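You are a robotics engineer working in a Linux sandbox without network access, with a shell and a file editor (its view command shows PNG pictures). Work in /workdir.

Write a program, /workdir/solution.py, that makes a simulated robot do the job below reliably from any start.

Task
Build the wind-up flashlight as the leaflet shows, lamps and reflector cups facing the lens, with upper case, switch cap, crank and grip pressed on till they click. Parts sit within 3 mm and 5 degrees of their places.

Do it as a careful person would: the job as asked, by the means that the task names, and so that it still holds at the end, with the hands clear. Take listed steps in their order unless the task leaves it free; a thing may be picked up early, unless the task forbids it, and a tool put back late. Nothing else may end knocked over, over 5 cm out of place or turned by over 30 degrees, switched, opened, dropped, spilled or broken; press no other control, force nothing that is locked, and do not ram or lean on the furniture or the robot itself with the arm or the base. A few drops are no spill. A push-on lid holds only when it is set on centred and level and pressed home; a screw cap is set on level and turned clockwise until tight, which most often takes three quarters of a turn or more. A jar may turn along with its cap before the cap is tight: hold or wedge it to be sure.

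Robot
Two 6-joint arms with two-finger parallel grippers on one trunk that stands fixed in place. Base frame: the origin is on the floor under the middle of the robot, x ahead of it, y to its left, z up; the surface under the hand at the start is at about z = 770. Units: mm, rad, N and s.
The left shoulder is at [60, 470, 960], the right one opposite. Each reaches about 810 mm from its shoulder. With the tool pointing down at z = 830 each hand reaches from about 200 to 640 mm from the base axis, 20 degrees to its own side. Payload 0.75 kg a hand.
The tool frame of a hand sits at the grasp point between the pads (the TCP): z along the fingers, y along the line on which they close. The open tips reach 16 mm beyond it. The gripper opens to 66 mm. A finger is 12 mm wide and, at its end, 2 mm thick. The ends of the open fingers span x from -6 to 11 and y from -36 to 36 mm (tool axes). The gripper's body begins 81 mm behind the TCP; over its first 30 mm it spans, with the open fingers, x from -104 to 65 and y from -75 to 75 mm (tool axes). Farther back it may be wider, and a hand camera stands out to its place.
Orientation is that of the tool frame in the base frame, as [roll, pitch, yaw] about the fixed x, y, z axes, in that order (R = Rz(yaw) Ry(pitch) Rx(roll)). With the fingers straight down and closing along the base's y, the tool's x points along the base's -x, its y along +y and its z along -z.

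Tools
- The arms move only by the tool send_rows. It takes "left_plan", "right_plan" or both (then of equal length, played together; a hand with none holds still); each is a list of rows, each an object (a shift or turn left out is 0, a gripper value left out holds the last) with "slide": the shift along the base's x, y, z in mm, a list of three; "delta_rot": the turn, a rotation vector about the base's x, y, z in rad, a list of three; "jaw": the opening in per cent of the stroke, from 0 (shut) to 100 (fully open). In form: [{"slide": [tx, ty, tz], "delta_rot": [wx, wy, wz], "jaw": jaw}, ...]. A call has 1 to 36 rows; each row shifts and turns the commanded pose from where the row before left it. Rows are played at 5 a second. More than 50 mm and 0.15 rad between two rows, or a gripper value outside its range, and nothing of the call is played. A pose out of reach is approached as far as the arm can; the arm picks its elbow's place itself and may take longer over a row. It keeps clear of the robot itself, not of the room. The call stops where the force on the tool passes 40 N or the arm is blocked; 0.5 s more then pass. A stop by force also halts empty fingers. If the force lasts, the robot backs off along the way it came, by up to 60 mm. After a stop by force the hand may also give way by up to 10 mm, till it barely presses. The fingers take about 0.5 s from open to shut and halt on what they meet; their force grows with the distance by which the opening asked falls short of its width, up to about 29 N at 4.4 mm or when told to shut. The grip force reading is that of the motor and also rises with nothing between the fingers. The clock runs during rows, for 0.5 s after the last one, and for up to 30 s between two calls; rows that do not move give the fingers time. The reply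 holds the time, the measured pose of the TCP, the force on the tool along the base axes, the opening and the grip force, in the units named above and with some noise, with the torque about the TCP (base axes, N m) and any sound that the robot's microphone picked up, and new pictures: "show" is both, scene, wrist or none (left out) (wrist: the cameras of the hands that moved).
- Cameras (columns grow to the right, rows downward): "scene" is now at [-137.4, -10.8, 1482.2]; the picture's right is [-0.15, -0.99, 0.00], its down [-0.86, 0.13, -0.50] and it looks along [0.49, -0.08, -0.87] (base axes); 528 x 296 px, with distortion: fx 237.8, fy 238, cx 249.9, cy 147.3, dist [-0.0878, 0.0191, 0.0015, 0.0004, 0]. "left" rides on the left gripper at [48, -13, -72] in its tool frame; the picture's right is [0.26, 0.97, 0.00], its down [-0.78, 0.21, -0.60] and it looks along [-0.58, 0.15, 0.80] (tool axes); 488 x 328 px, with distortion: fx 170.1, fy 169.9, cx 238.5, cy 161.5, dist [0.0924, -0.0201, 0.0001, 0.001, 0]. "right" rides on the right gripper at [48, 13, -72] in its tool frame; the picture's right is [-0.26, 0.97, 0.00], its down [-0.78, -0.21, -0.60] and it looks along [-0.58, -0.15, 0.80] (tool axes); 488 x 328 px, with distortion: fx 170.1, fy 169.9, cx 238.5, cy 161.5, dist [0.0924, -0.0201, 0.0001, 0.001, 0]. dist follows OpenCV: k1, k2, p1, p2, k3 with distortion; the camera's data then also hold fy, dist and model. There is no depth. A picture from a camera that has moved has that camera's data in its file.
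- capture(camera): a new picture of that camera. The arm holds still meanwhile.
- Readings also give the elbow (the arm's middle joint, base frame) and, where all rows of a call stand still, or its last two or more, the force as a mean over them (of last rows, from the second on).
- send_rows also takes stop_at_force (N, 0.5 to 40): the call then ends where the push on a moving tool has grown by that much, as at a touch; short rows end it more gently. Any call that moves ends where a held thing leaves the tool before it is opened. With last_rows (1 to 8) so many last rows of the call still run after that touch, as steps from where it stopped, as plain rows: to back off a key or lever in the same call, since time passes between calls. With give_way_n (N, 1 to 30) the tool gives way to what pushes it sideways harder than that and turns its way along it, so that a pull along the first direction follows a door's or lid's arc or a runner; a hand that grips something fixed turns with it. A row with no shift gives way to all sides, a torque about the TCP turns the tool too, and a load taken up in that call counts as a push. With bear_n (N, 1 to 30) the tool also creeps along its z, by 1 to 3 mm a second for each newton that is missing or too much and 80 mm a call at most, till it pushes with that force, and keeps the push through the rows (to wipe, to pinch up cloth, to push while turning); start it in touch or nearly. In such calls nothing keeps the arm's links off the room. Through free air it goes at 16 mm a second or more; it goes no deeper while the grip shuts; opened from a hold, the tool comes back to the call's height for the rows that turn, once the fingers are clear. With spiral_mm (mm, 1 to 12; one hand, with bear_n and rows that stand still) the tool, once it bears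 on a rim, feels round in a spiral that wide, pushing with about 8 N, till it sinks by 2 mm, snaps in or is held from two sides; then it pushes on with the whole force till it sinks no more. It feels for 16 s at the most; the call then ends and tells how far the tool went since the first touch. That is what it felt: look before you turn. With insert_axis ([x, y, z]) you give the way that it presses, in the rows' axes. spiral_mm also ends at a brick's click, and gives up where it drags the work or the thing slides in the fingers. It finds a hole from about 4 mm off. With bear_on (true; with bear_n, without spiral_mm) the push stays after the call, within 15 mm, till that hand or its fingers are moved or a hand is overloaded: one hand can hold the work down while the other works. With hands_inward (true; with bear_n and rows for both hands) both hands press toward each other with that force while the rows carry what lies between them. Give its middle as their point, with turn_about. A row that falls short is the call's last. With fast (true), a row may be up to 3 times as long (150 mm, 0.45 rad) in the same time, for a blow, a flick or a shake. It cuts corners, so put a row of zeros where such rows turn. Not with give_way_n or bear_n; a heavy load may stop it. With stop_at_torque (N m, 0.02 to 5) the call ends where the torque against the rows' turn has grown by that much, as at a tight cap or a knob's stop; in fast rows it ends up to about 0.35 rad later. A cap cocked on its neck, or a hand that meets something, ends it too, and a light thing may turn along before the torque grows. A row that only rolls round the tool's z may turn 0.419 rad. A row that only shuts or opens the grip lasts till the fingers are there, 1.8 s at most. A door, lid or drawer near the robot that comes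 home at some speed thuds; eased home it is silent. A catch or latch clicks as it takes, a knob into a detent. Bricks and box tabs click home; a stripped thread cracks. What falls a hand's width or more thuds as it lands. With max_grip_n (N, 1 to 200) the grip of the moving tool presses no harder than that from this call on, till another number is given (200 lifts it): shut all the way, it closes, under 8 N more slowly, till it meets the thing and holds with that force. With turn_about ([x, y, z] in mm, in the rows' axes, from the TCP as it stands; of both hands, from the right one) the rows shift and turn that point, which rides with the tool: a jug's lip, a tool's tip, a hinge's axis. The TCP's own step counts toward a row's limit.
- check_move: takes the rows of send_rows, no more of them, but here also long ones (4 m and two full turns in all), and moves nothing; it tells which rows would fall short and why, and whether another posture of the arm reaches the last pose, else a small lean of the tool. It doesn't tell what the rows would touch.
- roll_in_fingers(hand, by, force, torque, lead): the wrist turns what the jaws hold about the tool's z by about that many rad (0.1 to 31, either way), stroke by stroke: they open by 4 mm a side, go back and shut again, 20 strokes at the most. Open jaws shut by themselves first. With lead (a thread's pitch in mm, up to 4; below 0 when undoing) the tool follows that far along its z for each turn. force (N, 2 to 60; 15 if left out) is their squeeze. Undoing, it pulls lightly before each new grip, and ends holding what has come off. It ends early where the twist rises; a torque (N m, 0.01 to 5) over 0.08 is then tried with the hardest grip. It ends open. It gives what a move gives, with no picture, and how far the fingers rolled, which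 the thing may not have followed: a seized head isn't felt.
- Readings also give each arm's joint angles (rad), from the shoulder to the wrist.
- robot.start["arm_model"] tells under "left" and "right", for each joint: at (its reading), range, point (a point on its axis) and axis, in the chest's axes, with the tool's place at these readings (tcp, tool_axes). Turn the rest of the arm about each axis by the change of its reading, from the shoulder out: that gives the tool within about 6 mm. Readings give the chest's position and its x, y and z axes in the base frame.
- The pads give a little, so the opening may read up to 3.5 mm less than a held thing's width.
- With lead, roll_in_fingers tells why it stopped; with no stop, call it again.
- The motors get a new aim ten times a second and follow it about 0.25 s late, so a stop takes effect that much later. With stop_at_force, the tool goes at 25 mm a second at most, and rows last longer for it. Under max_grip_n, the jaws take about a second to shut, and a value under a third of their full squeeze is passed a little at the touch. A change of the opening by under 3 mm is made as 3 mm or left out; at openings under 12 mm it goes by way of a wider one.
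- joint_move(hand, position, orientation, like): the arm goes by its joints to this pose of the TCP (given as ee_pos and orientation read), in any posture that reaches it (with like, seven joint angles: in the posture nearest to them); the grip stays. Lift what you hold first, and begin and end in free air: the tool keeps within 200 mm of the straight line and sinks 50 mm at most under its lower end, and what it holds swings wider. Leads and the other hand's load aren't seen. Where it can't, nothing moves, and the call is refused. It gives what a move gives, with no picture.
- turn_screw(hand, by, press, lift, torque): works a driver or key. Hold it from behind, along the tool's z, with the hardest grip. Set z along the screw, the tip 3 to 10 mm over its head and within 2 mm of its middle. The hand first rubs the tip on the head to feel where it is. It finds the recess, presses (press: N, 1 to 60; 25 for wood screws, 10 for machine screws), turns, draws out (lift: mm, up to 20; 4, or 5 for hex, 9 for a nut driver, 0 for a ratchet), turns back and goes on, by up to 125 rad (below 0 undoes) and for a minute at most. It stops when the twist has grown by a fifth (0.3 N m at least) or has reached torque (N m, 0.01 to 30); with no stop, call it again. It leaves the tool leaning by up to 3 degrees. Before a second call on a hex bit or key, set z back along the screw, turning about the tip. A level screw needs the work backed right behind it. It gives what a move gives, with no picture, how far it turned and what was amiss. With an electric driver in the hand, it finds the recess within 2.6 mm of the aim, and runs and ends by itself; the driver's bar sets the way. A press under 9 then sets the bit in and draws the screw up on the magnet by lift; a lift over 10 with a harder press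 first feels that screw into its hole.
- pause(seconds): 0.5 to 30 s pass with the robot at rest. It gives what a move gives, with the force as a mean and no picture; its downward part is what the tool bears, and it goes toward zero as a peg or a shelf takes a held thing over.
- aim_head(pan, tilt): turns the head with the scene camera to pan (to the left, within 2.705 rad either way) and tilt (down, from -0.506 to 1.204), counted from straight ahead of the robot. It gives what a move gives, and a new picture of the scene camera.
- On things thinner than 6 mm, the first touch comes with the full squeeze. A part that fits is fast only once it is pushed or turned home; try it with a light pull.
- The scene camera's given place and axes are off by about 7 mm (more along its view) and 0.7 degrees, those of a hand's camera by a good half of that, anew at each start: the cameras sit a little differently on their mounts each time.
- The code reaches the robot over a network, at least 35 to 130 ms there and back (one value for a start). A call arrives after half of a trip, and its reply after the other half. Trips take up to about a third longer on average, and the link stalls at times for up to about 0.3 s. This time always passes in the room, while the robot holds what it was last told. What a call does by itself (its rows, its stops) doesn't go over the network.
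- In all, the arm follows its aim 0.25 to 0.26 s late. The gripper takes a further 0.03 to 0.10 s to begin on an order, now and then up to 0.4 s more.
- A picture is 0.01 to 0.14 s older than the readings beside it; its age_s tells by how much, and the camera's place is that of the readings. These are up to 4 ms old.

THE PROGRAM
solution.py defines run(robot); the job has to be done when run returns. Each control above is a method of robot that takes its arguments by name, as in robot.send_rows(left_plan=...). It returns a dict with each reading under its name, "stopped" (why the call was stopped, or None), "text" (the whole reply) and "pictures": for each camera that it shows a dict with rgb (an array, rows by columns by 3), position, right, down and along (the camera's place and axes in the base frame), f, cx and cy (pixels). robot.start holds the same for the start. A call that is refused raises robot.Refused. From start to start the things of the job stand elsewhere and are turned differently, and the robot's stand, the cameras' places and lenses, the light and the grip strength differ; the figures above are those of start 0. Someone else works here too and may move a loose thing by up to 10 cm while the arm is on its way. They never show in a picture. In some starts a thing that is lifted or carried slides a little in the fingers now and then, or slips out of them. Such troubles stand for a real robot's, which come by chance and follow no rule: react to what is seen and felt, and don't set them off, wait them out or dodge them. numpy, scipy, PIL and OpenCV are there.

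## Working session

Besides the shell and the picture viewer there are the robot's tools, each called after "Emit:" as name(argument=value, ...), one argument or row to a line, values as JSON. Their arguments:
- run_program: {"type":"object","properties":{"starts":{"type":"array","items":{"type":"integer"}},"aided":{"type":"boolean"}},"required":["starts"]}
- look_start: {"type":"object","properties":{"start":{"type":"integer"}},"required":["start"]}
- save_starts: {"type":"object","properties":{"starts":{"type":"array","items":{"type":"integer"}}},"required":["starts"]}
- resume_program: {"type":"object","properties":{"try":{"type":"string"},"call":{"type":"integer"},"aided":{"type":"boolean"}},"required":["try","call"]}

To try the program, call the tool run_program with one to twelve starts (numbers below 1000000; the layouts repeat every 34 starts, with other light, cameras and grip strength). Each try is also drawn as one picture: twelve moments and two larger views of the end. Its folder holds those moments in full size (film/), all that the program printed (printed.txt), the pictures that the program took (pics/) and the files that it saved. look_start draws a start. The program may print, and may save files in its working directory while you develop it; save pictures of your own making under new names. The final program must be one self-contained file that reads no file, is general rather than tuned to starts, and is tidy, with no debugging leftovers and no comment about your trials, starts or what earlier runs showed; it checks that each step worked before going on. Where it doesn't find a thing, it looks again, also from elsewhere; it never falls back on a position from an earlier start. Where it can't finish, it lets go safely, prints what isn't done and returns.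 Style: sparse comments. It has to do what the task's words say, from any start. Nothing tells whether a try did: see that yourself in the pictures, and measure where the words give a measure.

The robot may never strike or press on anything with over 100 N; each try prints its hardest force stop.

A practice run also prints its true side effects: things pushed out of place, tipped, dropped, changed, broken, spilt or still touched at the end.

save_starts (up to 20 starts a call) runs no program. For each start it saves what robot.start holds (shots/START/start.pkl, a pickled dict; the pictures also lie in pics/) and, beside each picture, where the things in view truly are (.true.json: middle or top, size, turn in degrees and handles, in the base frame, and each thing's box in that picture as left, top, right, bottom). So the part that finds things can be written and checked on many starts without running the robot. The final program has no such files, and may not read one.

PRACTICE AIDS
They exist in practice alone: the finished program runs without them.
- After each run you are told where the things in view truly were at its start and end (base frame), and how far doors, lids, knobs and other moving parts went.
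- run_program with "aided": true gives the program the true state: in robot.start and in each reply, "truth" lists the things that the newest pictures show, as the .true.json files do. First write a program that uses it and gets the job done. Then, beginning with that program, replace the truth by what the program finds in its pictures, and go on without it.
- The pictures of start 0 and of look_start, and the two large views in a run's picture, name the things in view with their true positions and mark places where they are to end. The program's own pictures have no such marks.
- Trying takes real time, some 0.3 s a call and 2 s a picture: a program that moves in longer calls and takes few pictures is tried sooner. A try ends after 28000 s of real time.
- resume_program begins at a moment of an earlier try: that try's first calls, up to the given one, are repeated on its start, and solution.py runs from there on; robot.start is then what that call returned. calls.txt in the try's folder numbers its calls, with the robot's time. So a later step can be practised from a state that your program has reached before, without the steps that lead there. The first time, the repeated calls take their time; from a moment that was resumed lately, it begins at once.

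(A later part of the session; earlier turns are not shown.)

```bash
cd /workdir; cat src/d_models.py src/e_kinematics.py src/f_arm.py
```

```text
# ---------------------------------------------------------------- the hand and the bench

def fingers(width):
    sections = [(16, -4.4, 5.3, 0, 1.5), (-6, -12.4, 9.4, 2.2, 11.9), (-40, -24.9, 17.5, 5.6, 23.1),
                (-44, -25, 24, 6, 25), (-70, -25, 27, 8, 28)]
    return [dict(stuff=FINGER, corners=np.array([[s[1 + i], side * (width / 2 + s[3 + j]), s[0]]
                                                 for s in pair for j in (0, 1) for i in (0, 1)]))
            for pair in zip(sections, sections[1:]) for side in (-1, 1)]


def skin(pieces, step):
    """Points all over the faces of blocks."""
    points = []
    for a, b, c, d in np.array([p['corners'] for p in pieces])[:, BLOCK_FACES].reshape(-1, 4, 3):
        u, v = (np.linspace(0, 1, int(max(norm(e), norm(f)) / step) + 2) for e, f in ((b - a, c - d), (d - a, c - b)))
        u, v = (w.reshape(-1, 1) for w in np.meshgrid(u, v))
        points.append((a + u * (b - a)) * (1 - v) + (d + u * (c - d)) * v)
    return np.unique(np.vstack(points).round(1), axis=0)


TIPS = np.vstack([skin(fingers(0)[1:2], 4.0), skin(fingers(0)[3:8:2], 18.0)])
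BODY = skin([box((-30, 40), (-62, 62), (-70, -112), VOID), box((20, 65), (-30, 30), (-70, -112), VOID),
             box((-104, 0), (-24, 24), (-108, -152), VOID), box((-35, 35), (-35, 35), (-112, -230), VOID)], 32.0)


def finger_points(width):
    one = TIPS + [0, width / 2, 0]
    return np.vstack([one, one * [1, -1, 1]])


# The bench has its origin under the middle of the lower case, on the mat; x points to the lens.
MAT_X, MAT_Y, MAT_THICK, TABLE_Z = (-279.5, 279.5), (-170, 49.5), 9.0, 770.0
FLOOR, WALL = 3.2, 19.4
POSTS = [(-32, 17.1, 24.2), (-8, 21.8, 28.7), (18.1, 26.3, 33.1)]
HOLDERS = 135, 195


def lower_case():
    pieces = [box((-75, 75), (-28, 28), (0, FLOOR), ORANGE), box((-75, -72), (-28, 28), (0, WALL), ORANGE),
              rod(14.2, (FLOOR, 8.3), ORANGE, (-52, 0), 12.4)]
    for s in (-1, 1):
        pieces += [box((-75, 75), (s * 28, s * 25), (0, WALL), ORANGE), rod(9.5, (FLOOR, 8.3), ORANGE, (34.1, s * 15.2), 7.9)]
        pieces += [box(x, (s * 20.7, s * 27), (FLOOR, 17.6), ORANGE) for x in ((46.3, 48.3), (52.3, 54.3), (67.3, 69.2), (73.2, 75))]
    for x, shoulder_z, top in POSTS:
        pieces += [rod(3.5, (FLOOR, shoulder_z), ORANGE, (x, 0)), rod(1.3, (shoulder_z, top), STEEL, (x, 0))]
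    return pieces


def fixtures():
    pieces = [box(MAT_X, MAT_Y, (-MAT_THICK, 0), MAT), box((138.5, 146.5), (-122, -98), (0, 7.8), WOOD)]
    for s in (-1, 1):
        pieces += [box((s * 75.9, s * 83.8), (-36.8, 36.8), (0, 6.3), WOOD)]
        pieces += [box((s * 20, s * 83.8), (t * 28.9, t * 36.8), (0, 6.3), WOOD) for t in (-1, 1)]
        pieces += [box((x + s * 1.9, x + s * 7), (-20, 20), (0, 8.5), WOOD) for x in HOLDERS]
    return pieces


BENCH = Shape(fixtures() + lower_case(), 3.0)
TABLE_TOP = Shape([box((-900, 900), (-300, 600), (-40, -MAT_THICK), TABLE)], 1000)
I4 = np.eye(4)


# ---------------------------------------------------------------- the parts

def hold(at, width, cost=0.0, across=EY, pitch=(-60, 60), depth=3):
    """A family of grasps round a point: the fingers close along across and come in at any pitch about it."""
    poses = []
    for a in np.arange(pitch[0], pitch[1] + 1, 7.5) * DEG:
        z = rot(unit(across) * a) @ -EZ
        for y in unit(across), -unit(across):
            R = np.c_[np.cross(y, z), y, z]
            poses.append((frame(R, at - R @ (PAD - EZ * depth)), width, cost))
    return poses


class Kind:
    """A sort of part, with its origin under its middle as built and x toward the lens.

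    entry: how far above its seat it begins to engage; ups: what points up when it rests on a flat top."""

    def __init__(self, colour, pieces, holds, entry, ups, spins=False, flips=(), clicks=False):
        self.colour, self.entry, self.spins, self.clicks = colour, entry, spins, clicks
        self.shape, self.ups = Shape(pieces, 1.5), unit(ups)
        low, high = self.shape.points.min(0), self.shape.points.max(0)
        self.middle, self.size = (low + high) / 2, high - low
        self.radius = np.linalg.norm(self.shape.points - self.middle, axis=1).max()
        flips = [I4] + [shift(*self.middle) @ turn(axis * np.pi) @ shift(*-self.middle) for axis in flips]
        self.turns = np.array([F @ turn(EZ * a) for F in flips for a in np.arange(0, 360, 10 if spins else 360) * DEG])
        holds = [h for h in sum(holds, []) if self.shape.distance(apply(h[0], finger_points(h[1] + 3))).min() > 1.2]
        self.grasps, self.widths, self.costs = map(np.array, zip(*holds))


def gear(colour, radius, hub, height):
    pieces = [rod(radius, (0, 3.3), colour, bore=1.6), rod(hub, (3.3, height), colour, bore=1.6 * (colour != RED))]
    holds = [hold((0, 0, z), 2 * hub, cost) for z, cost in ((min(height - 4.5, 13), 0), (height - 2, 0.7))]
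    holds.append(hold((0, 0, 1.6), 2 * radius, 3, pitch=(-180, 175)))
    return Kind(colour, pieces, holds, 7.5, [EZ, -EZ, (3.3 - height, 0, hub - radius)], spins=True)


def plate(colour, half, pieces, flips, stuff=None):
    holds = [hold((0, 0, z), 48, cost, pitch=(-90, 90)) for z, cost in ((25, 0.6), (28, 1.0))]
    holds += [hold((0, y, z), 2 * half, cost + abs(y) / 30, EX) for y in (-14, 0, 14) for z, cost in ((24, 0), (28, 0.5))]
    pieces = [box((-half, half), (-24, 24), (0, 31), stuff or colour)] + pieces
    return Kind(colour, pieces, holds, 14.4, [EZ, EX, -EX, EY], flips=flips)


def peg(colour, pieces, width, heights, entry, **more):
    holds = [hold((0, 0, z), width, cost, pitch=pitch) for z, cost, pitch in heights]
    return Kind(colour, pieces, holds, entry, [EZ, EX, -EZ], spins=True, **more)


PAD = np.array([0.45, 0, 16])
LAMPS, SIDEWAYS = (-15, 0, 15), np.c_[EY, EZ, EX]
ABOVE, BELOW, ANY = (-90, 90), (90, 270), (-180, 175)
DYNAMO = Kind(STEEL, [rod(12, (0, 13), STEEL), rod(4.3, (13, 24), BRASS)],
              [hold((0, 0, 10), 24, 0, pitch=ANY), hold((0, 0, 12), 24, 0.6), hold((0, 0, 18.5), 8.6, 0.5), hold((0, 0, 21), 8.6, 1)],
              5.1, [EZ, EX], spins=True)
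CELL = peg(GREEN, [rod(7.5, (0, 21), GREEN)], 15, [(15, 0, ABOVE), (17.5, 0.4, ABOVE), (20, 1.2, ABOVE)], 5.1, flips=[EY])
BOARD = plate(GREEN, 1.5, [box((1.5, 1.7), (y - 3.3, y + 3.3), (12.2, 18.8), YELLOW) for y in LAMPS], [EX])
LENS = plate(GLASS, 1.5, [], [EX, EY, EZ])
REFLECTOR = plate(STEEL, 6, [rod(r, (s * 6, s * 6.05), HOLE, (y, 15.5), axes=SIDEWAYS)
                             for y in LAMPS for s, r in ((-1, 2.9), (1, 7))], [EX], MIRROR)
UPPER_CASE = Kind(BLACK, [box((-75, 75), (-28, 28), (16.2, 19.2), BLACK), box((-75, -72), (-28, 28), (0, 18.2), BLACK),
                          rod(6.25, (19.2, 19.25), HOLE, (18, 0)), rod(2, (19.2, 25.5), STEEL, (52, 0))]
                  + [box((-75, 75), (s * 28, s * 25), (0, 18.2), BLACK) for s in (-1, 1)],
                  [hold((x, 0, 11), 56, (x / 35) ** 2) for x in (-40, -20, 0, 20, 40)], 16, [EZ, -EZ], clicks=True)
CAP = peg(CYAN, [rod(7, (0, 9), CYAN), rod(2.5, (-0.05, 0), HOLE)], 14,
          [(5.5, 0, ABOVE), (7.5, 0.4, ABOVE), (3.5, 0, BELOW), (1.5, 0.4, BELOW)], 6, clicks=True)
GRIP = peg(BLACK, [rod(7.3, (0, 15.7), BLACK), rod(5.8, (15.7, 18), BLACK)], 14.6,
           [(9.5, 0, ANY), (12, 0.3, ABOVE)], 8.6, clicks=True)
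CRANK = Kind(GREY, [rod(8.8, (0, 14.4), GREY, bore=4.9), rod(8.8, (12.4, 14.4), GREY),
                    box((-57.6, -6), (-4.3, 4.3), (7.8, 13.4), GREY), rod(2, (13.4, 22), STEEL, (-52.5, 0))],
             [hold((0, 0, 9), 17.6, abs(a) / 60, rot(EZ * a * DEG) @ EY, ANY) for a in (-35, -18, 0, 18, 35)]
             + [hold((-52.5, 0.4 * s, 18.6), 4, 2, EX, sorted((45 * s, 53 * s)), 0) for s in (-1, 1)] + [hold((0, 0, 1), 17.6, 2, EX, BELOW)],
             12.4, [(0.16, 0, 1), (0.078, 1, 0), (0.078, -1, 0), (-0.127, 0, -1)], clicks=True)
STEPS = [('dynamo', DYNAMO, (-52, 0, FLOOR)), ('first cell', CELL, (34.1, 15.2, FLOOR)), ('second cell', CELL, (34.1, -15.2, FLOOR)),
         ('small gear', gear(WHITE, 15.8, 5.8, 18), (-32, 0, 17.1)), ('middle gear', gear(YELLOW, 17.8, 5.8, 14), (-8, 0, 21.8)),
         ('drive gear', gear(RED, 19.6, 4.5, 25.5), (18.1, 0, 26.3)), ('lamp board', BOARD, (50.3, 0, FLOOR)),
         ('reflector', REFLECTOR, (60.8, 0, FLOOR)), ('lens', LENS, (71.25, 0, FLOOR)), ('upper case', UPPER_CASE, (0, 0, WALL)),
         ('crank', CRANK, (18.1, 0, 39.5)), ('switch cap', CAP, (52, 0, 39)), ('grip', GRIP, (-34.4, 0, 53.2))]


# ---------------------------------------------------------------- kinematics

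JOINTS = [0, 1, 3, 4, 5, 6]
LOWEST = np.array([-3.05, -1.81, 0.035, -3.05, -1.83, -3.05])
HIGHEST = np.array([3.05, 1.22, 3.10, 3.05, 2.19, 3.05])
ELBOW, FOREARM, HAND = np.array([59.6, 0, 300]), 300.0, 199.8
UPPER, KINK = norm(ELBOW), np.arctan2(ELBOW[0], ELBOW[2])
DOWN = np.diag([-1.0, 1, -1])


def shoulder(side):
    return np.array([60.0, -470 * side, 960])


def chain(side, q):
    """The frames of the six joints and of the tool, and the Jacobian. side: 1 right, -1 left."""
    axes = [EZ * side, EY, EY, EZ * side, EY, EZ * side]
    T, frames = shift(*shoulder(side)), []
    for axis, a, link in zip(axes, q, (0, ELBOW, 0, EZ * FOREARM, 0, EZ * HAND)):
        frames.append(T @ turn(axis * a))
        T = frames[-1] @ frame(None, link)
    frames = np.array(frames + [T])
    axes = np.einsum('nij,nj->ni', frames[:6, :3, :3], axes)
    return frames, np.c_[np.cross(axes, T[:3, 3] - frames[:6, :3, 3]), axes].T


def forward(side, q):
    return chain(side, q)[0][6]


def backward(side, T):
    """Joint angles for one or many tool poses, and the distances from the shoulder to the wrist."""
    R = T[..., :3, :3]
    w = T[..., :3, 3] - HAND * R[..., 2] - shoulder(side)
    waist, out, far = np.arctan2(w[..., 1], w[..., 0]), np.hypot(w[..., 0], w[..., 1]), np.linalg.norm(w, axis=-1)
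    span, line = np.minimum(far, 600), np.arctan2(out, w[..., 2])
    a, b = (line + s * np.arccos(np.clip((near ** 2 + span ** 2 - other ** 2) / (2 * near * span), -1, 1))
            for s, near, other in ((-1, UPPER, FOREARM), (1, FOREARM, UPPER)))
    c, s, cb, sb = np.cos(waist), np.sin(waist), np.cos(b), np.sin(b)
    M = np.moveaxis(np.array([[c * cb, s * cb, -sb], [-s, c, 0 * c], [c * sb, s * sb, cb]]), (0, 1), (-2, -1)) @ R
    q = [side * waist, a - KINK, b - a + KINK, side * np.arctan2(M[..., 1, 2], M[..., 0, 2]),
         np.arccos(np.clip(M[..., 2, 2], -1, 1)), side * np.arctan2(M[..., 2, 1], -M[..., 2, 0])]
    return np.stack(q, -1), far


def read_joints(name, reply):
    """The coarse joint readings, refined by the finer reading of the tool's place."""
    side = 1 if name == 'right' else -1
    q = np.array(reply[name + '_joint angles'])[JOINTS]
    frames, J = chain(side, q)
    T = frame(Rotation.from_euler('xyz', reply[name + '_orientation']).as_matrix(), reply[name + '_ee_pos'])
    w = np.repeat([0.07, 0.0012], 3) ** -2.0
    return q + np.linalg.solve(J.T @ (w[:, None] * J) + np.eye(6) / 0.0005 ** 2, J.T @ (w * gap(T, frames[6])))


class Calibration:
    """What the readings of one arm miss, learnt from its pictures of the bench by a Kalman filter."""
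    OFFSET, LOCAL, FLANGE, BASE = slice(0, 6), slice(6, 12), slice(12, 18), slice(18, 21)
    SIGMA = np.r_[0.02, 0.015, 0.015, [0.035] * 3, [0.001] * 3, [0.002] * 3, [0.5] * 3, [0.004] * 3, 12, 12, 1]

    def __init__(self, side):
        self.side, self.error, self.doubt = side, np.zeros(21), np.diag(self.SIGMA ** 2)
        self.error[self.FLANGE][:3] = 3.4, 0, -1.0
        self.last, self.room = None, I4

    def flange(self):
        return nudge(np.eye(4), self.error[self.FLANGE])

    def tool(self, q, about=None):
        """The true pose of the tool over the bench at readings q; with about, also how that point moves with the errors."""
        e = self.error
        frames, J = chain(self.side, q + e[self.OFFSET] + e[self.LOCAL])
        T = self.room @ shift(*e[self.BASE]) @ frames[6] @ self.flange()
        if about is None:
            return T
        H = np.c_[J, J, np.kron(np.eye(2), frames[6, :3, :3]), np.eye(6, 3)]
        H[:3] += np.cross(H[3:].T, apply(inv(self.room), about) - frames[6, :3, 3] - e[self.BASE]).T
        return T, np.kron(np.eye(2), self.room[:3, :3]) @ H

    def rough_joints(self, T):
        q, far = backward(self.side, shift(*-self.error[self.BASE]) @ inv(self.room) @ T @ inv(self.flange()))
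        return q - self.error[self.OFFSET], far

    def joints(self, T):
        q = self.rough_joints(T)[0]
        for _ in range(3):
            q = q + wrap(self.rough_joints(T)[0] - self.rough_joints(self.tool(q))[0])
        return q

    def expect(self, q, about):
        """The tool's pose at q and its covariance about a point. Local errors fade as the joints move."""
        if self.last is not None:
            keep = np.ones(21)
            keep[self.LOCAL] = np.exp(-np.abs(q - self.last) / 0.3 - norm(q - self.last) / 0.8 - 0.02)
            self.error *= keep
            self.doubt = self.doubt * np.outer(keep, keep) + np.diag((1 - keep ** 2) * self.SIGMA ** 2)
        self.last = q
        T, H = self.tool(q, about)
        return T, H @ self.doubt @ H.T + np.diag([0.15] * 3 + [0.001] * 3) ** 2

    def learn(self, q, about, T, doubt):
        """Takes in the tool's pose T at q with its covariance, as found by a fit that began with expect()."""
        for turn_no in range(2):
            guess, H = self.tool(q, about)
            if not turn_no:
                before = H @ self.doubt @ H.T + np.diag([0.15] * 3 + [0.001] * 3) ** 2
                gain = self.doubt @ H.T @ np.linalg.inv(before)
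            lever = shift(*apply(inv(T), about))
            self.error = self.error + gain @ gap(T @ lever, guess @ lever)
        self.doubt = self.doubt - gain @ (before - doubt) @ gain.T


# ---------------------------------------------------------------- one arm

class Trouble(Exception):
    """A step that did not work."""


class Slack:
    """How far each joint's command leads it within its friction band, tracked by a particle filter."""
    BAND = np.array([3, 14, 8, 3, 4, 3]) * 1e-3

    def __init__(self, n=400):
        self.random = np.random.default_rng(1)
        self.band = self.BAND[:, None] * np.exp(0.3 * self.random.normal(size=(6, n)))
        self.forget()

    def forget(self):
        self.lead = self.band * self.random.uniform(-1, 1, self.band.shape)

    def follow(self, ordered, moved, seconds, noise, free):
        """Updates the particles after a move. When the tool is not free, the lead beyond the band is a push."""
        shape = self.band.shape
        lead = self.lead + ordered[:, None] + noise @ self.random.normal(size=(noise.shape[1], shape[1]))
        if not free:
            self.lead = lead - moved[:, None]
            return
        held = np.clip(lead, -self.band, self.band) * np.exp(-seconds / 17)
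        off = (lead - held - moved[:, None]) / (0.0006 + 0.05 * np.abs(moved[:, None]))
        weight = np.cumsum((1 + off ** 2 / 4) ** -2.5, 1)
        picks = np.array([np.searchsorted(w, (np.arange(shape[1]) + 0.5) / shape[1] * w[-1]) for w in weight])
        self.lead = np.take_along_axis(held, picks, 1)
        usual = self.BAND[:, None]
        band = np.take_along_axis(self.band, picks, 1)
        self.band = usual * (band / usual) ** 0.995 * np.exp(0.025 * self.random.normal(size=shape))

    def best_shift(self, to_joints, to_miss, miss):
        """The shift of the command that is likeliest to remove a miss."""
        band, lead = self.band[:, ::8], self.lead[:, ::8]
        best = np.linalg.solve(to_miss @ to_joints, miss)
        for width in 5.0, 2.5, 1.2, 0.6, 0.3, 0.15:
            shifts = best + width * np.r_[np.zeros((1, 3)), self.random.normal(size=(150, 3))]
            ahead = lead + (shifts @ to_joints.T)[..., None]
            gain = to_miss @ (ahead - 0.95 * np.clip(ahead, -band, band))
            cost = ((gain.mean(2) - miss) ** 2 + 0.4 * gain.var(2)).sum(1) + 0.004 * (shifts ** 2).sum(1)
            best = shifts[cost.argmin()]
        return best


def straight(start, end):
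    """Poses along a straight move that slows down at its end."""
    d = gap(end, start)
    size = max(norm(d[:3]) / 12, norm(d[3:]) / 0.08)
    n = int(size) + 2 if size > 0.05 else 0
    return [nudge(start, d * (1 - (1 - (k + 1) / n) ** 1.6)) for k in range(n)]


class Arm:
    STIFFNESS = np.array([43, 265, 227, 10, 37, 10]) * 1e3

    def __init__(self, robot, name):
        self.robot, self.name, self.side = robot, name, 1 if name == 'right' else -1
        self.calibration, self.slack = Calibration(self.side), Slack()
        self.read(robot.start)
        self.gains = np.ones(3)
        self.mount = inv(forward(self.side, self.q) @ self.calibration.flange()) @ View(robot.start['pictures'][name]).pose

    def read(self, reply):
        self.reply, self.time = reply, reply['time']
        self.q = read_joints(self.name, reply)
        self.width = reply[self.name + '_width']

    @property
    def pose(self):
        return self.calibration.tool(self.q)

    def sag(self, q):
        return chain(self.side, q)[1][2] * [0, 4.2e-5, 2.5e-5, 0, 0, 0]

    def aim(self, aims, **options):
        """Moves the joints' commands from the first of aims through the others."""
        poses = [forward(self.side, q + self.sag(q)) for q in aims]
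        return self.send(list(map(gap, poses[1:], poses)), aims[-1] - aims[0], **options)

    def send(self, steps, ordered=np.zeros(6), jaw=None, free=True, **options):
        """Plays steps (shift and turn) that change the joints' commands by ordered."""
        rows = []
        for d in steps:
            n = int(max(norm(d[:3]) / 48, norm(d[3:]) / 0.145)) + 1
            rows += [dict(slide=(d[:3] / n).tolist(), delta_rot=(d[3:] / n).tolist()) for _ in range(n)]
        if jaw is not None:
            rows[0]['jaw'] = float(np.clip(jaw / 0.66, 0, 100))
        q, then = self.q, self.time
        for k in range(0, len(rows), 36):
            self.read(self.robot.send_rows(**{self.name + '_plan': rows[k:k + 36]}, **options))
            if self.reply['stopped']:
                self.slack.forget()
                if 'now the measured one' in self.reply['stopped']:
                    self.slack.lead[:] = -self.sag(self.q)[:, None]
                if free:
                    raise Trouble(self.reply['stopped'])
                return
        rough = np.linalg.pinv(chain(self.side, self.q)[1])[:, 3:] * 0.004 * np.any(np.array(steps)[:, 3:])
        noise = np.c_[np.diag(0.0005 * np.any(steps) + 0.004 * np.abs(ordered)), rough]
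        self.slack.follow(ordered, self.q - q, min(self.time - then - 0.2 * len(rows), 20), noise, free)

    def follow(self, path, **options):
        """Goes along joint angles, taking up the slack wherever a joint turns round."""
        path = np.vstack([self.q, path])
        band, leads = self.slack.band.mean(1), [self.slack.lead.mean(1)]
        for step in np.diff(path, axis=0):
            leads.append(np.clip(leads[-1] + 6 * step, -0.9 * band, 0.9 * band))
        self.aim(path + leads, **options)

    def to_joints(self):
        return np.linalg.pinv(chain(self.side, self.q + self.slack.lead.mean(1))[1])[:, :3]

    def slide(self, shifts, **options):
        """Pure shifts of the command; they are carried out more finely than turns."""
        return self.send([np.r_[d, 0, 0, 0] for d in shifts], self.to_joints() @ np.sum(shifts, 0), **options)

    def line(self, T, **options):
        self.follow([self.calibration.joints(S) for S in straight(self.pose, T) or [T]], **options)

    def step(self, point, goal, weights=(1, 1, 0.5), **options):
        """One fine step that brings a point of the tool to a goal."""
        here = apply(self.pose, point)
        W = np.diag(weights)
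        J = self.calibration.tool(self.q, here)[1][:3, :6]
        d = self.slack.best_shift(self.to_joints(), W @ J, W @ (goal - here))
        return self.slide([0.75 * d, 0.25 * d] if norm(d) > 3 else [d], **options)

    def settle(self, point, goal, tolerance=0.35, tries=6):
        for k in range(tries):
            if norm((goal - apply(self.pose, point)) * [1, 1, 0.4]) < tolerance:
                return k
            self.step(point, goal)
        return tries

    def travel(self, T, lift, jaw=None):
        """A move by the joints, raised wherever lift(pose) asks for it."""
        joints, tool = self.calibration.joints, self.calibration.tool
        start, end = (shift(z=lift(S)) @ S for S in (self.pose, T))
        q0, q1 = joints(start), joints(end)
        poses = [tool(q0 + (q1 - q0) * t) for t in np.linspace(0, 1, 13)]
        n = int(sum(max(norm(d[:3]) / 30, norm(d[3:]) / 0.1) for d in map(gap, poses[1:], poses))) + 3
        t = np.arange(1, n) / n
        poses = [tool(q0 + (q1 - q0) * k) for k in 0.35 * t + 0.65 * t * t * (3 - 2 * t)]
        lifts = np.array([lift(S) for S in poses])
        poses = [shift(z=(lifts - 8 * np.abs(np.arange(n - 1) - k)).max()) @ S for k, S in enumerate(poses)]
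        self.follow([joints(S) for S in straight(self.pose, start) + poses + [end] + straight(end, T)], jaw=jaw)

    def push(self, point, force, rows=6):
        """Loads the joints so that a point of the tool, which is in touch, pushes with a force."""
        J = self.calibration.tool(self.q, apply(self.pose, point))[1][:3, :6]
        lead = J.T @ force / self.STIFFNESS
        lead += np.clip(3 * lead, -self.slack.BAND, self.slack.BAND)
        self.aim(self.q + np.linspace(self.slack.lead.mean(1), lead, rows + 1), free=False)

    def grip(self, width, **options):
        self.send(np.zeros((3, 6)), jaw=width, free=False, **options)

    def shot(self, free=True):
        self.send(np.zeros((1, 6)), show='wrist', free=free)
        return self.reply['pictures'][self.name], self.q, self.width

    def view(self, picture, q, width):
        view = View(picture, self.gains)
        view.pose = self.calibration.tool(q) @ self.mount
        view.bodies = [(Shape(fingers(width), 50), inv(self.mount))]
        return view

    def find_fingers(self, shots):
        """Colour gains and the camera's true place on the hand, from shots with open fingers."""
        pictures, q, _ = zip(*shots)
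        self.gains = np.median([g for g in map(white_balance, pictures) if g is not None], 0)
        given = [inv(forward(self.side, a)) @ View(p).pose for p, a in zip(pictures, q)]
        view = View({**pictures[0], 'rgb': np.mean([p['rgb'] for p in pictures], 0)}, self.gains)
        view.pose = inv(self.calibration.flange()) @ nudge(given[0], np.mean([gap(T, given[0]) for T in given], 0))
        fit = hunt([view], Shape(fingers(self.width)[:4]), np.eye(4), spread(3.5, 0.5), tries=24)
        self.mount = inv(fit.T) @ view.pose
        return fit.score
```

```bash
cd /workdir; cat src/g_plan.py src/h_search.py
```

```text
# ---------------------------------------------------------------- room to move

def ground(X):
    on_mat = (X[..., 0] > MAT_X[0]) & (X[..., 0] < MAT_X[1]) & (X[..., 1] > MAT_Y[0]) & (X[..., 1] < MAT_Y[1])
    return np.where(on_mat, 0.0, -MAT_THICK)


def corners_of(piece):
    if 'corners' in piece:
        return piece['corners']
    a = np.arange(24) * np.pi / 12
    ring = np.c_[np.cos(a), np.sin(a), 0 * a] * piece['radius']
    return np.vstack([ring + EZ * piece['half'], ring - EZ * piece['half']]) @ piece['axes'].T + piece['centre']


class Terrain:
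    """The height of whatever stands on the bench, as seen from above, widened by several margins."""
    CORNER, SIZE, MARGINS = np.array([-560, -360]), (1120, 660), np.array([0, 1, 2, 3, 5, 8, 13, 20])

    def __init__(self, bodies, clutter=None):
        y = np.arange(self.SIZE[1]) + self.CORNER[1]
        leaflet = np.maximum((y - 80) / 0.7, 0) - MAT_THICK
        height = np.tile(leaflet[:, None], self.SIZE[0]).astype(np.float32)
        if clutter is not None:
            height = np.maximum(height, clutter)
        for X in (apply(T, corners_of(piece)) for shape, T in bodies for piece in shape.pieces):
            low = np.clip(np.floor(X[:, :2].min(0)).astype(int) - self.CORNER, 0, None)
            patch = height[low[1]:low[1] + int(np.ptp(X[:, 1])) + 2, low[0]:low[0] + int(np.ptp(X[:, 0])) + 2]
            cells = np.dstack(np.mgrid[:patch.shape[0], :patch.shape[1]][::-1]) + low + self.CORNER
            hull = cv2.convexHull(X[:, :2].astype(np.float32))[:, 0]
            inward = (np.roll(hull, -1, 0) - hull) @ [[0, 1], [-1, 0]]
            covered = (cells @ inward.T >= (hull * inward).sum(1)).all(-1)
            patch[covered] = np.maximum(patch[covered], X[:, 2].max())
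        self.heights = np.stack([cv2.dilate(height, cv2.getStructuringElement(cv2.MORPH_ELLIPSE if r < 10 else cv2.MORPH_RECT, (2 * r + 1,) * 2))
                                 for r in self.MARGINS], -1)

    def at(self, X):
        i = np.clip(np.rint(X[..., :2] - self.CORNER), 0, np.subtract(self.SIZE, 1)).astype(int)
        return self.heights[i[..., 1], i[..., 0]]

    def clearance(self, poses, points):
        """For each pose, the least distance of the points from the terrain; below 0 inside it."""
        result = []
        for T in np.array_split(poses.astype(np.float32), len(poses) // 300 + 1):
            X = points.astype(np.float32) @ T[:, :3, :3].transpose(0, 2, 1) + T[:, None, :3, 3]
            result.append(np.minimum((X[..., 2:] - self.at(X)).min(1), self.MARGINS + 0.5).max(1))
        return np.concatenate(result)

    def crowding(self, poses, width):
        """A cost for how near the fingers and the gripper come to anything."""
        tips, body = self.clearance(poses, finger_points(width)), self.clearance(poses, BODY)
        cost = (np.maximum(3 - tips, 0) / 1.5) ** 2 + (np.maximum(18 - body, 0) / 8) ** 2
        return np.where((tips > 0.4) & (body > 6), cost, np.inf)

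    def lift(self, T, points):
        """How far a pose must rise to pass well over everything."""
        X = apply(T, points)
        return max(0.0, (self.at(X)[:, -1] + 16 - X[:, 2]).max())

    def free_spots(self, radius, count=9):
        """Places on the mat with the most room round them, well apart."""
        y, x = np.mgrid[:self.SIZE[1], :self.SIZE[0]] + self.CORNER[::-1, None, None]
        on_mat = cv2.distanceTransform((ground(np.dstack([x, y])) == 0).astype(np.uint8), cv2.DIST_L2, 3)
        room = np.minimum(cv2.distanceTransform((self.heights[..., 0] < 0.1).astype(np.uint8), cv2.DIST_L2, 3), on_mat + 15)
        spots = []
        while len(spots) < count and room.max() > radius:
            j, i = np.unravel_index(room.argmax(), room.shape)
            spots.append(self.CORNER + (i, j))
            cv2.circle(room, (int(i), int(j)), 55, 0, -1)
        return spots


def deck_room(poses):
    """How far the hand, taken as a few balls, is from the robot's own deck, for tool poses in the base frame."""
    balls = np.array([[0, 45, -87, 52], [0, -45, -87, 52], [-130, 0, -94, 10], [62, 0, -96, 20], [0, 0, -187, 60], [3, 0, -30, 71]])
    out, up = (poses[..., k, :3] @ balls[:, :3].T + poses[..., k, 3:] - edge for k, edge in ((0, 160), (2, 827)))
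    return (np.hypot(np.maximum(out, 0), np.maximum(up, 0)) - balls[:, 3]).min(-1)


def strain(arm, poses):
    """A cost for tool poses: lean, stretch, nearness to the deck and to the joints' limits; infinite out of reach."""
    q, far = arm.calibration.rough_joints(poses)
    lean = np.arccos(np.clip(-poses[..., 2, 2], -1, 1))
    spare = np.minimum(q - LOWEST, HIGHEST - q).min(-1)
    cost = (lean / 0.65) ** 2 + (np.maximum(far - 570, 0) / 16) ** 2 + 0.4 * q[..., 3] ** 2 + 0.03 * q[..., 5] ** 2
    cost += (np.maximum(0.6 - q[..., 4], 0) / 0.25) ** 2 + (np.maximum(0.25 - spare, 0) / 0.15) ** 2
    room = deck_room(inv(arm.calibration.room) @ poses)
    cost += (np.maximum(25 - room, 0) / 7) ** 2
    return np.where((far < 598) & (far > 220) & (room > 6) & (spare > 0.07) & (q[..., 4] > 0.22) & (lean < 1.2), cost, np.inf)


def tool_turns(leans):
    """Tool orientations with every heading, leaning all ways by the given degrees."""
    around = np.arange(24) * np.pi / 12
    tilts = [np.eye(3)] + [rot(lean * DEG * np.array([np.cos(a), np.sin(a), 0])) for lean in leans for a in around[::2]]
    return np.array([frame(tilt @ rot(EZ * a) @ DOWN) for tilt in tilts for a in around])


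LOOKOUTS = tool_turns((12, 24, 36, 48))


def cheapest(poses, cost, extra, batch=60):
    """The pose of least cost, where the dear extra cost is reckoned only as far as needed."""
    order = np.argsort(cost)
    best, total = None, np.inf
    for k in range(0, len(order), batch):
        some = order[k:k + batch]
        if cost[some[0]] >= total:
            break
        sums = cost[some] + extra(poses[some])
        if sums.min() < total:
            best, total = poses[some[sums.argmin()]], sums.min()
    return best, total


def lookout(arm, terrain, target, distance, wish, spare=20.0):
    """A tool pose from which the open hand's camera sees the target from about the wished direction."""
    poses, costs = [], []
    for aside in 16, 4, -8:
        ray = arm.mount[:3, :3] @ rot(EX * aside * DEG) @ EZ
        ray = unit(ray * [1, 0, 1] - arm.mount[1, 3] / distance * EY)
        for far in 1, 1.2:
            T = LOOKOUTS.copy()
            T[:, :3, 3] = target - T[:, :3, :3] @ (arm.mount[:3, 3] + distance * far * ray)
            off = np.arccos(np.clip(-T[:, :3, :3] @ ray @ unit(wish), -1, 1))
            way = np.abs(arm.calibration.rough_joints(T)[0] - arm.q).max(1)
            poses.append(T)
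            costs.append(0.5 * strain(arm, T) + (off / 0.3) ** 2 + 0.2 * way + 4 * (far - 1))
    points = np.vstack([finger_points(66)[::9], BODY])
    lower = shift(z=15 - spare)
    return cheapest(np.vstack(poses), np.concatenate(costs), lambda T: np.where(terrain.clearance(lower @ T, points) > 14, 0, np.inf))


# ---------------------------------------------------------------- planning grasps

class Stop:
    """A place for a part, with what it costs each arm to hold it there by each grasp.

    options: pairs of a pose that will do and its cost; play: how far the fingers open there."""

    def __init__(self, arms, kind, options, play):
        self.kind, self.play, self.checked = kind, play, False
        self.places = np.vstack([T @ kind.turns for T, _ in options])
        extra = np.repeat([cost for _, cost in options], len(kind.turns))
        z, y = (self.places[:, 2, :3] @ kind.grasps[:, :3, k].T for k in (2, 1))
        self.turn, self.grasp = np.nonzero((z < -0.36) & (np.abs(y) < 0.4))
        poses = self.poses()
        corners = np.array([[65, 0, -70], [-104, 0, -108], [5.3, 0, 16], [-4.4, 0, 16]])
        low = poses[:, 2, :3] @ corners.T + poses[:, 2, 3:] - ground(poses[:, None, :3, 3])
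        cost = (poses[:, 2, 1] / 0.15) ** 2 + extra[self.turn] + np.where((low > [0, 0, 0.4, 0.4]).all(1), 0, np.inf)
        self.costs = np.array([strain(arm, poses) + cost for arm in arms])
        self.keep(np.isfinite(self.costs).any(0))

    def poses(self):
        return self.places[self.turn] @ self.kind.grasps[self.grasp]

    def keep(self, mask):
        self.turn, self.grasp, self.costs = self.turn[mask], self.grasp[mask], self.costs[:, mask]
        self.least = np.full((len(self.costs), len(self.kind.grasps)), np.inf)
        for least, cost in zip(self.least, self.costs):
            np.minimum.at(least, self.grasp, cost)

    def check(self, terrain):
        poses, widths = self.poses(), self.kind.widths[self.grasp]
        for width in set(widths):
            self.costs[:, widths == width] += terrain.crowding(poses[widths == width], min(width + self.play, 66))
        self.keep(np.isfinite(self.costs).any(0))
        self.checked = True

    def best(self, arm, grasp):
        """The part's pose, of all that look alike, in which this arm best holds it by this grasp."""
        return self.places[self.turn[np.where(self.grasp == grasp, self.costs[arm], np.inf).argmin()]]


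def steady(kind, T):
    """Whether a part will not tip over, and a large one is the right way up."""
    X = apply(T, kind.shape.points)
    footing = min(cv2.minAreaRect(X[:, :2].astype(np.float32))[1])
    return footing > 0.3 * np.ptp(X[:, 2]) and (T[2, 2] > 0.9 or kind.radius < 50)


def way_stops(arms, kind, terrain):
    """Poses in which a part can be put down on the mat to be taken anew."""
    stops = []
    for spot in terrain.free_spots(np.sort(kind.size)[1] / 2 + 14):
        for up in kind.ups:
            for R in headings(kind, up, np.pi / 6):
                T = set_down(kind, R, spot)
                X = apply(T, kind.shape.points[::5])
                if ground(X).min() == 0 and terrain.at(X)[:, 5].max() < 0.1 and steady(kind, T):
                    rolls = kind.spins and abs(up[2]) < 0.9
                    stops.append(Stop(arms, kind, [(T, 0.5 * rolls)], PICK_PLAY))
    return stops


def route(stops, terrain, grasp_costs):
    """The cheapest chain of moves from the first stop to the second: its cost and its first move."""
    while True:
        least = np.array([s.least for s in stops]).reshape(len(stops), -1)
        flat = grasp_costs.ravel()
        total, chains = np.where(np.arange(len(stops)) == 0, 0, np.inf), [[] for _ in stops]
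        for _ in range(4):
            holding = total[:, None] + least + flat
            source = holding.argmin(0)
            placed = holding.min(0) + least + REGRASP
            before = list(chains)
            for k in np.flatnonzero(placed.min(1) < total - 1e-6):
                g = placed[k].argmin()
                total[k], chains[k] = placed[k, g], before[source[g]] + [(g, k)]
        fresh = [stops[k] for _, k in chains[1] if not stops[k].checked]
        if not fresh:
            break
        for stop in fresh:
            stop.check(terrain)
    if not chains[1]:
        return np.inf, None
    g, k = chains[1][0]
    arm, grasp = divmod(g, stops[0].least.shape[1])
    return total[1] - REGRASP, (arm, grasp, stops[0].best(arm, grasp), stops[k].best(arm, grasp), k == 1)


def plan(arms, part, terrain):
    """The next move of a part: arm, grasp, its pose now and after, and whether that is its seat."""
    goals = [(part.seat, 0)] + [(shift(z=0.55 * part.kind.entry) @ part.seat, 1.5)] * (not part.kind.clicks)
    stops = [Stop(arms, part.kind, [(part.pose, 0)], PICK_PLAY), Stop(arms, part.kind, goals, SEAT_PLAY)]
    for stop in stops:
        stop.check(terrain)
    costs = part.kind.costs + part.dislike
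    cost, move = route(stops, terrain, costs)
    if cost > REGRASP + 1.5:
        cost, move = route(stops + way_stops(arms, part.kind, terrain), terrain, costs)
    return cost, move


PICK_PLAY, SEAT_PLAY, REGRASP = 6.0, 2.5, 3.0


# ---------------------------------------------------------------- finding things

def bench_in(picture):
    """The bench's pose in the base frame from a picture of the head camera, or None."""
    gains = white_balance(picture)
    if gains is None:
        return None
    view, top = View(picture, gains), TABLE_Z + MAT_THICK
    blue = cv2.morphologyEx((view.like(MAT) > 0.4).astype(np.uint8), cv2.MORPH_OPEN, np.ones((3, 3)))
    count, labels, stats, _ = cv2.connectedComponentsWithStats(blue)
    if count < 2:
        return None
    large = 1 + np.flatnonzero(stats[1:, 4] > 0.15 * stats[1:, 4].max())
    hull = cv2.convexHull(np.argwhere(np.isin(labels, large))[:, ::-1])
    orange = (view.like(ORANGE) > 0.4) * cv2.fillConvexPoly(np.zeros_like(blue), hull, 1)
    count, _, stats, centres = cv2.connectedComponentsWithStats(orange)
    middle, size, heading = cv2.minAreaRect(view.on_plane(hull[:, 0], top)[:, :2].astype(np.float32))
    if count < 2 or not 400 < max(size) < 700:
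        return None
    case = view.on_plane(centres[1 + stats[1:, 4].argmax()], top + 10)[:2]
    heading = (heading + 90 * (size[1] > size[0])) * DEG
    if (case - middle) @ [-np.sin(heading), np.cos(heading)] < 0:
        heading += np.pi
    rough = frame(rot(EZ * heading), (*case, top))
    T = hunt([view], BENCH, rough, spread([12, 12, 6], [0.7, 0.7, 3]), [(TABLE_TOP, rough)], 8).T
    return frame(rot(EZ * np.arctan2(T[1, 0], T[0, 0])), (*T[:2, 3], top))


def mat_edge(xy):
    """The distance from a place to the mat's nearest edge, and the way out across that edge."""
    inside = np.array([xy[0] - MAT_X[0], MAT_X[1] - xy[0], xy[1] - MAT_Y[0], MAT_Y[1] - xy[1]])
    return abs(inside.min()), (-EX, EX, -EY, EY)[inside.argmin()]


def set_down(kind, R, xy):
    """The pose in which a part, turned by R and with its middle over xy, touches the ground."""
    T = frame(R, np.r_[xy[:2], 0] - R @ kind.middle)
    X = apply(T, kind.shape.points)
    return shift(z=(ground(X) - X[:, 2]).max()) @ T


def headings(kind, up, step):
    yaws = [0] if kind.spins and abs(up[2]) > 0.99 else np.arange(0, 2 * np.pi - 0.01, step)
    return [rot(EZ * yaw) @ align(up, EZ) for yaw in yaws]


def lies_flat(kind, T):
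    return np.ptp(ground(apply(T, kind.shape.points))) == 0


def rest_info(kind, T):
    """What is known of a resting part beforehand: one that straddles the mat's edge may lean."""
    flat = lies_flat(kind, T)
    info = spread([6, 6, 0.8 if flat else 3], [1, 1, 12] if flat else [9, 9, 12])
    lever = np.eye(6)
    lever[:3, 3:] = np.cross(np.eye(3), T[:3, :3] @ kind.middle).T
    return lever.T @ info @ lever


def nearest_views(views, point, count):
    """The views that show a point best, from directions that differ."""
    def seen(v):
        uv = v.see(point + np.array([[0, 0, 0], [12, 0, 0], [-12, 0, 0], [0, 12, 0], [0, -12, 0]]))
        return v.shows(uv).all() and not (cast(v.bodies, v.rays(uv))[0] < norm(point - v.pose[:3, 3]) - 15).any()
    left, chosen = [v for v in views if seen(v)], []
    while left and len(chosen) < count:
        def cost(v):
            way = v.pose[:3, 3] - point
            return norm(way) * (1 + sum(np.exp(-angle(way, c.pose[:3, 3] - point) / 0.25) for c in chosen))
        chosen.append(min(left, key=cost))
        left.remove(chosen[-1])
    return chosen


def merit(fit):
    return (fit.score - 0.1) * fit.count ** 0.6


def locate(kind, views, centre, others, radius=0.0, keep=8):
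    """The best fit of a part that rests somewhere round centre, tried in all its ways of resting."""
    distance, out = mat_edge(centre)
    tilts = [0] + ([12, 24, 36] if kind.spins else [14]) * int(distance < kind.radius)
    guesses = []
    for up in kind.ups:
        for R in headings(kind, up, 2 * np.pi / max(24, int(kind.radius * 1.2))):
            for tilt in tilts if kind.spins and up[2] > 0.99 else tilts[:2]:
                T = set_down(kind, rot(np.cross(EZ, out) * tilt * DEG) @ R, centre)
                guesses.append((0, T))
    for view, reach, count in zip(views, (radius + 5 + 0.35 * kind.radius, 4, 3), (5 * keep, 2 * keep, keep)):
        slid = []
        for total, T in guesses:
            outline, middle = Outline(view, kind.shape, T), apply(T, kind.middle)
            if len(outline.uv) > 8:
                pixels = reach * view.f / norm(middle - view.pose[:3, 3])
                score, d = slide(outline, pixels, max(1.2, pixels / 14))[0]
                total += score * outline.border.sum() ** 0.3
                if view is views[0]:
                    T = set_down(kind, T[:3, :3], view.on_plane(view.see(middle) + d, middle[2]))
            slid.append((total, T))
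        guesses = sorted(slid, key=lambda g: -g[0])[:count]
    fits = [Fit(views, kind.shape, T, rest_info(kind, T), others, (4, 3, 2, 1.5)) for _, T in guesses[:keep]]
    return polish(kind, views, max(fits, key=merit), others)


def about_middle(kind, T, x):
    return nudge(T @ shift(*kind.middle), x) @ shift(*-kind.middle)


def polish(kind, views, best, others, tries=10):
    """Shakes a fit out of a nearby false minimum."""
    random = np.random.default_rng(0)
    for _ in range(tries):
        tilt = 0 if lies_flat(kind, best.T) else 0.1
        T = about_middle(kind, best.T, random.normal(size=6) * [1.5, 1.5, 0, tilt, tilt, 3 / kind.radius])
        T = set_down(kind, T[:3, :3], apply(T, kind.middle))
        best = max(best, Fit(views, kind.shape, T, rest_info(kind, T), others, (3, 2, 1.5, 1.5)), key=merit)
    return best
```

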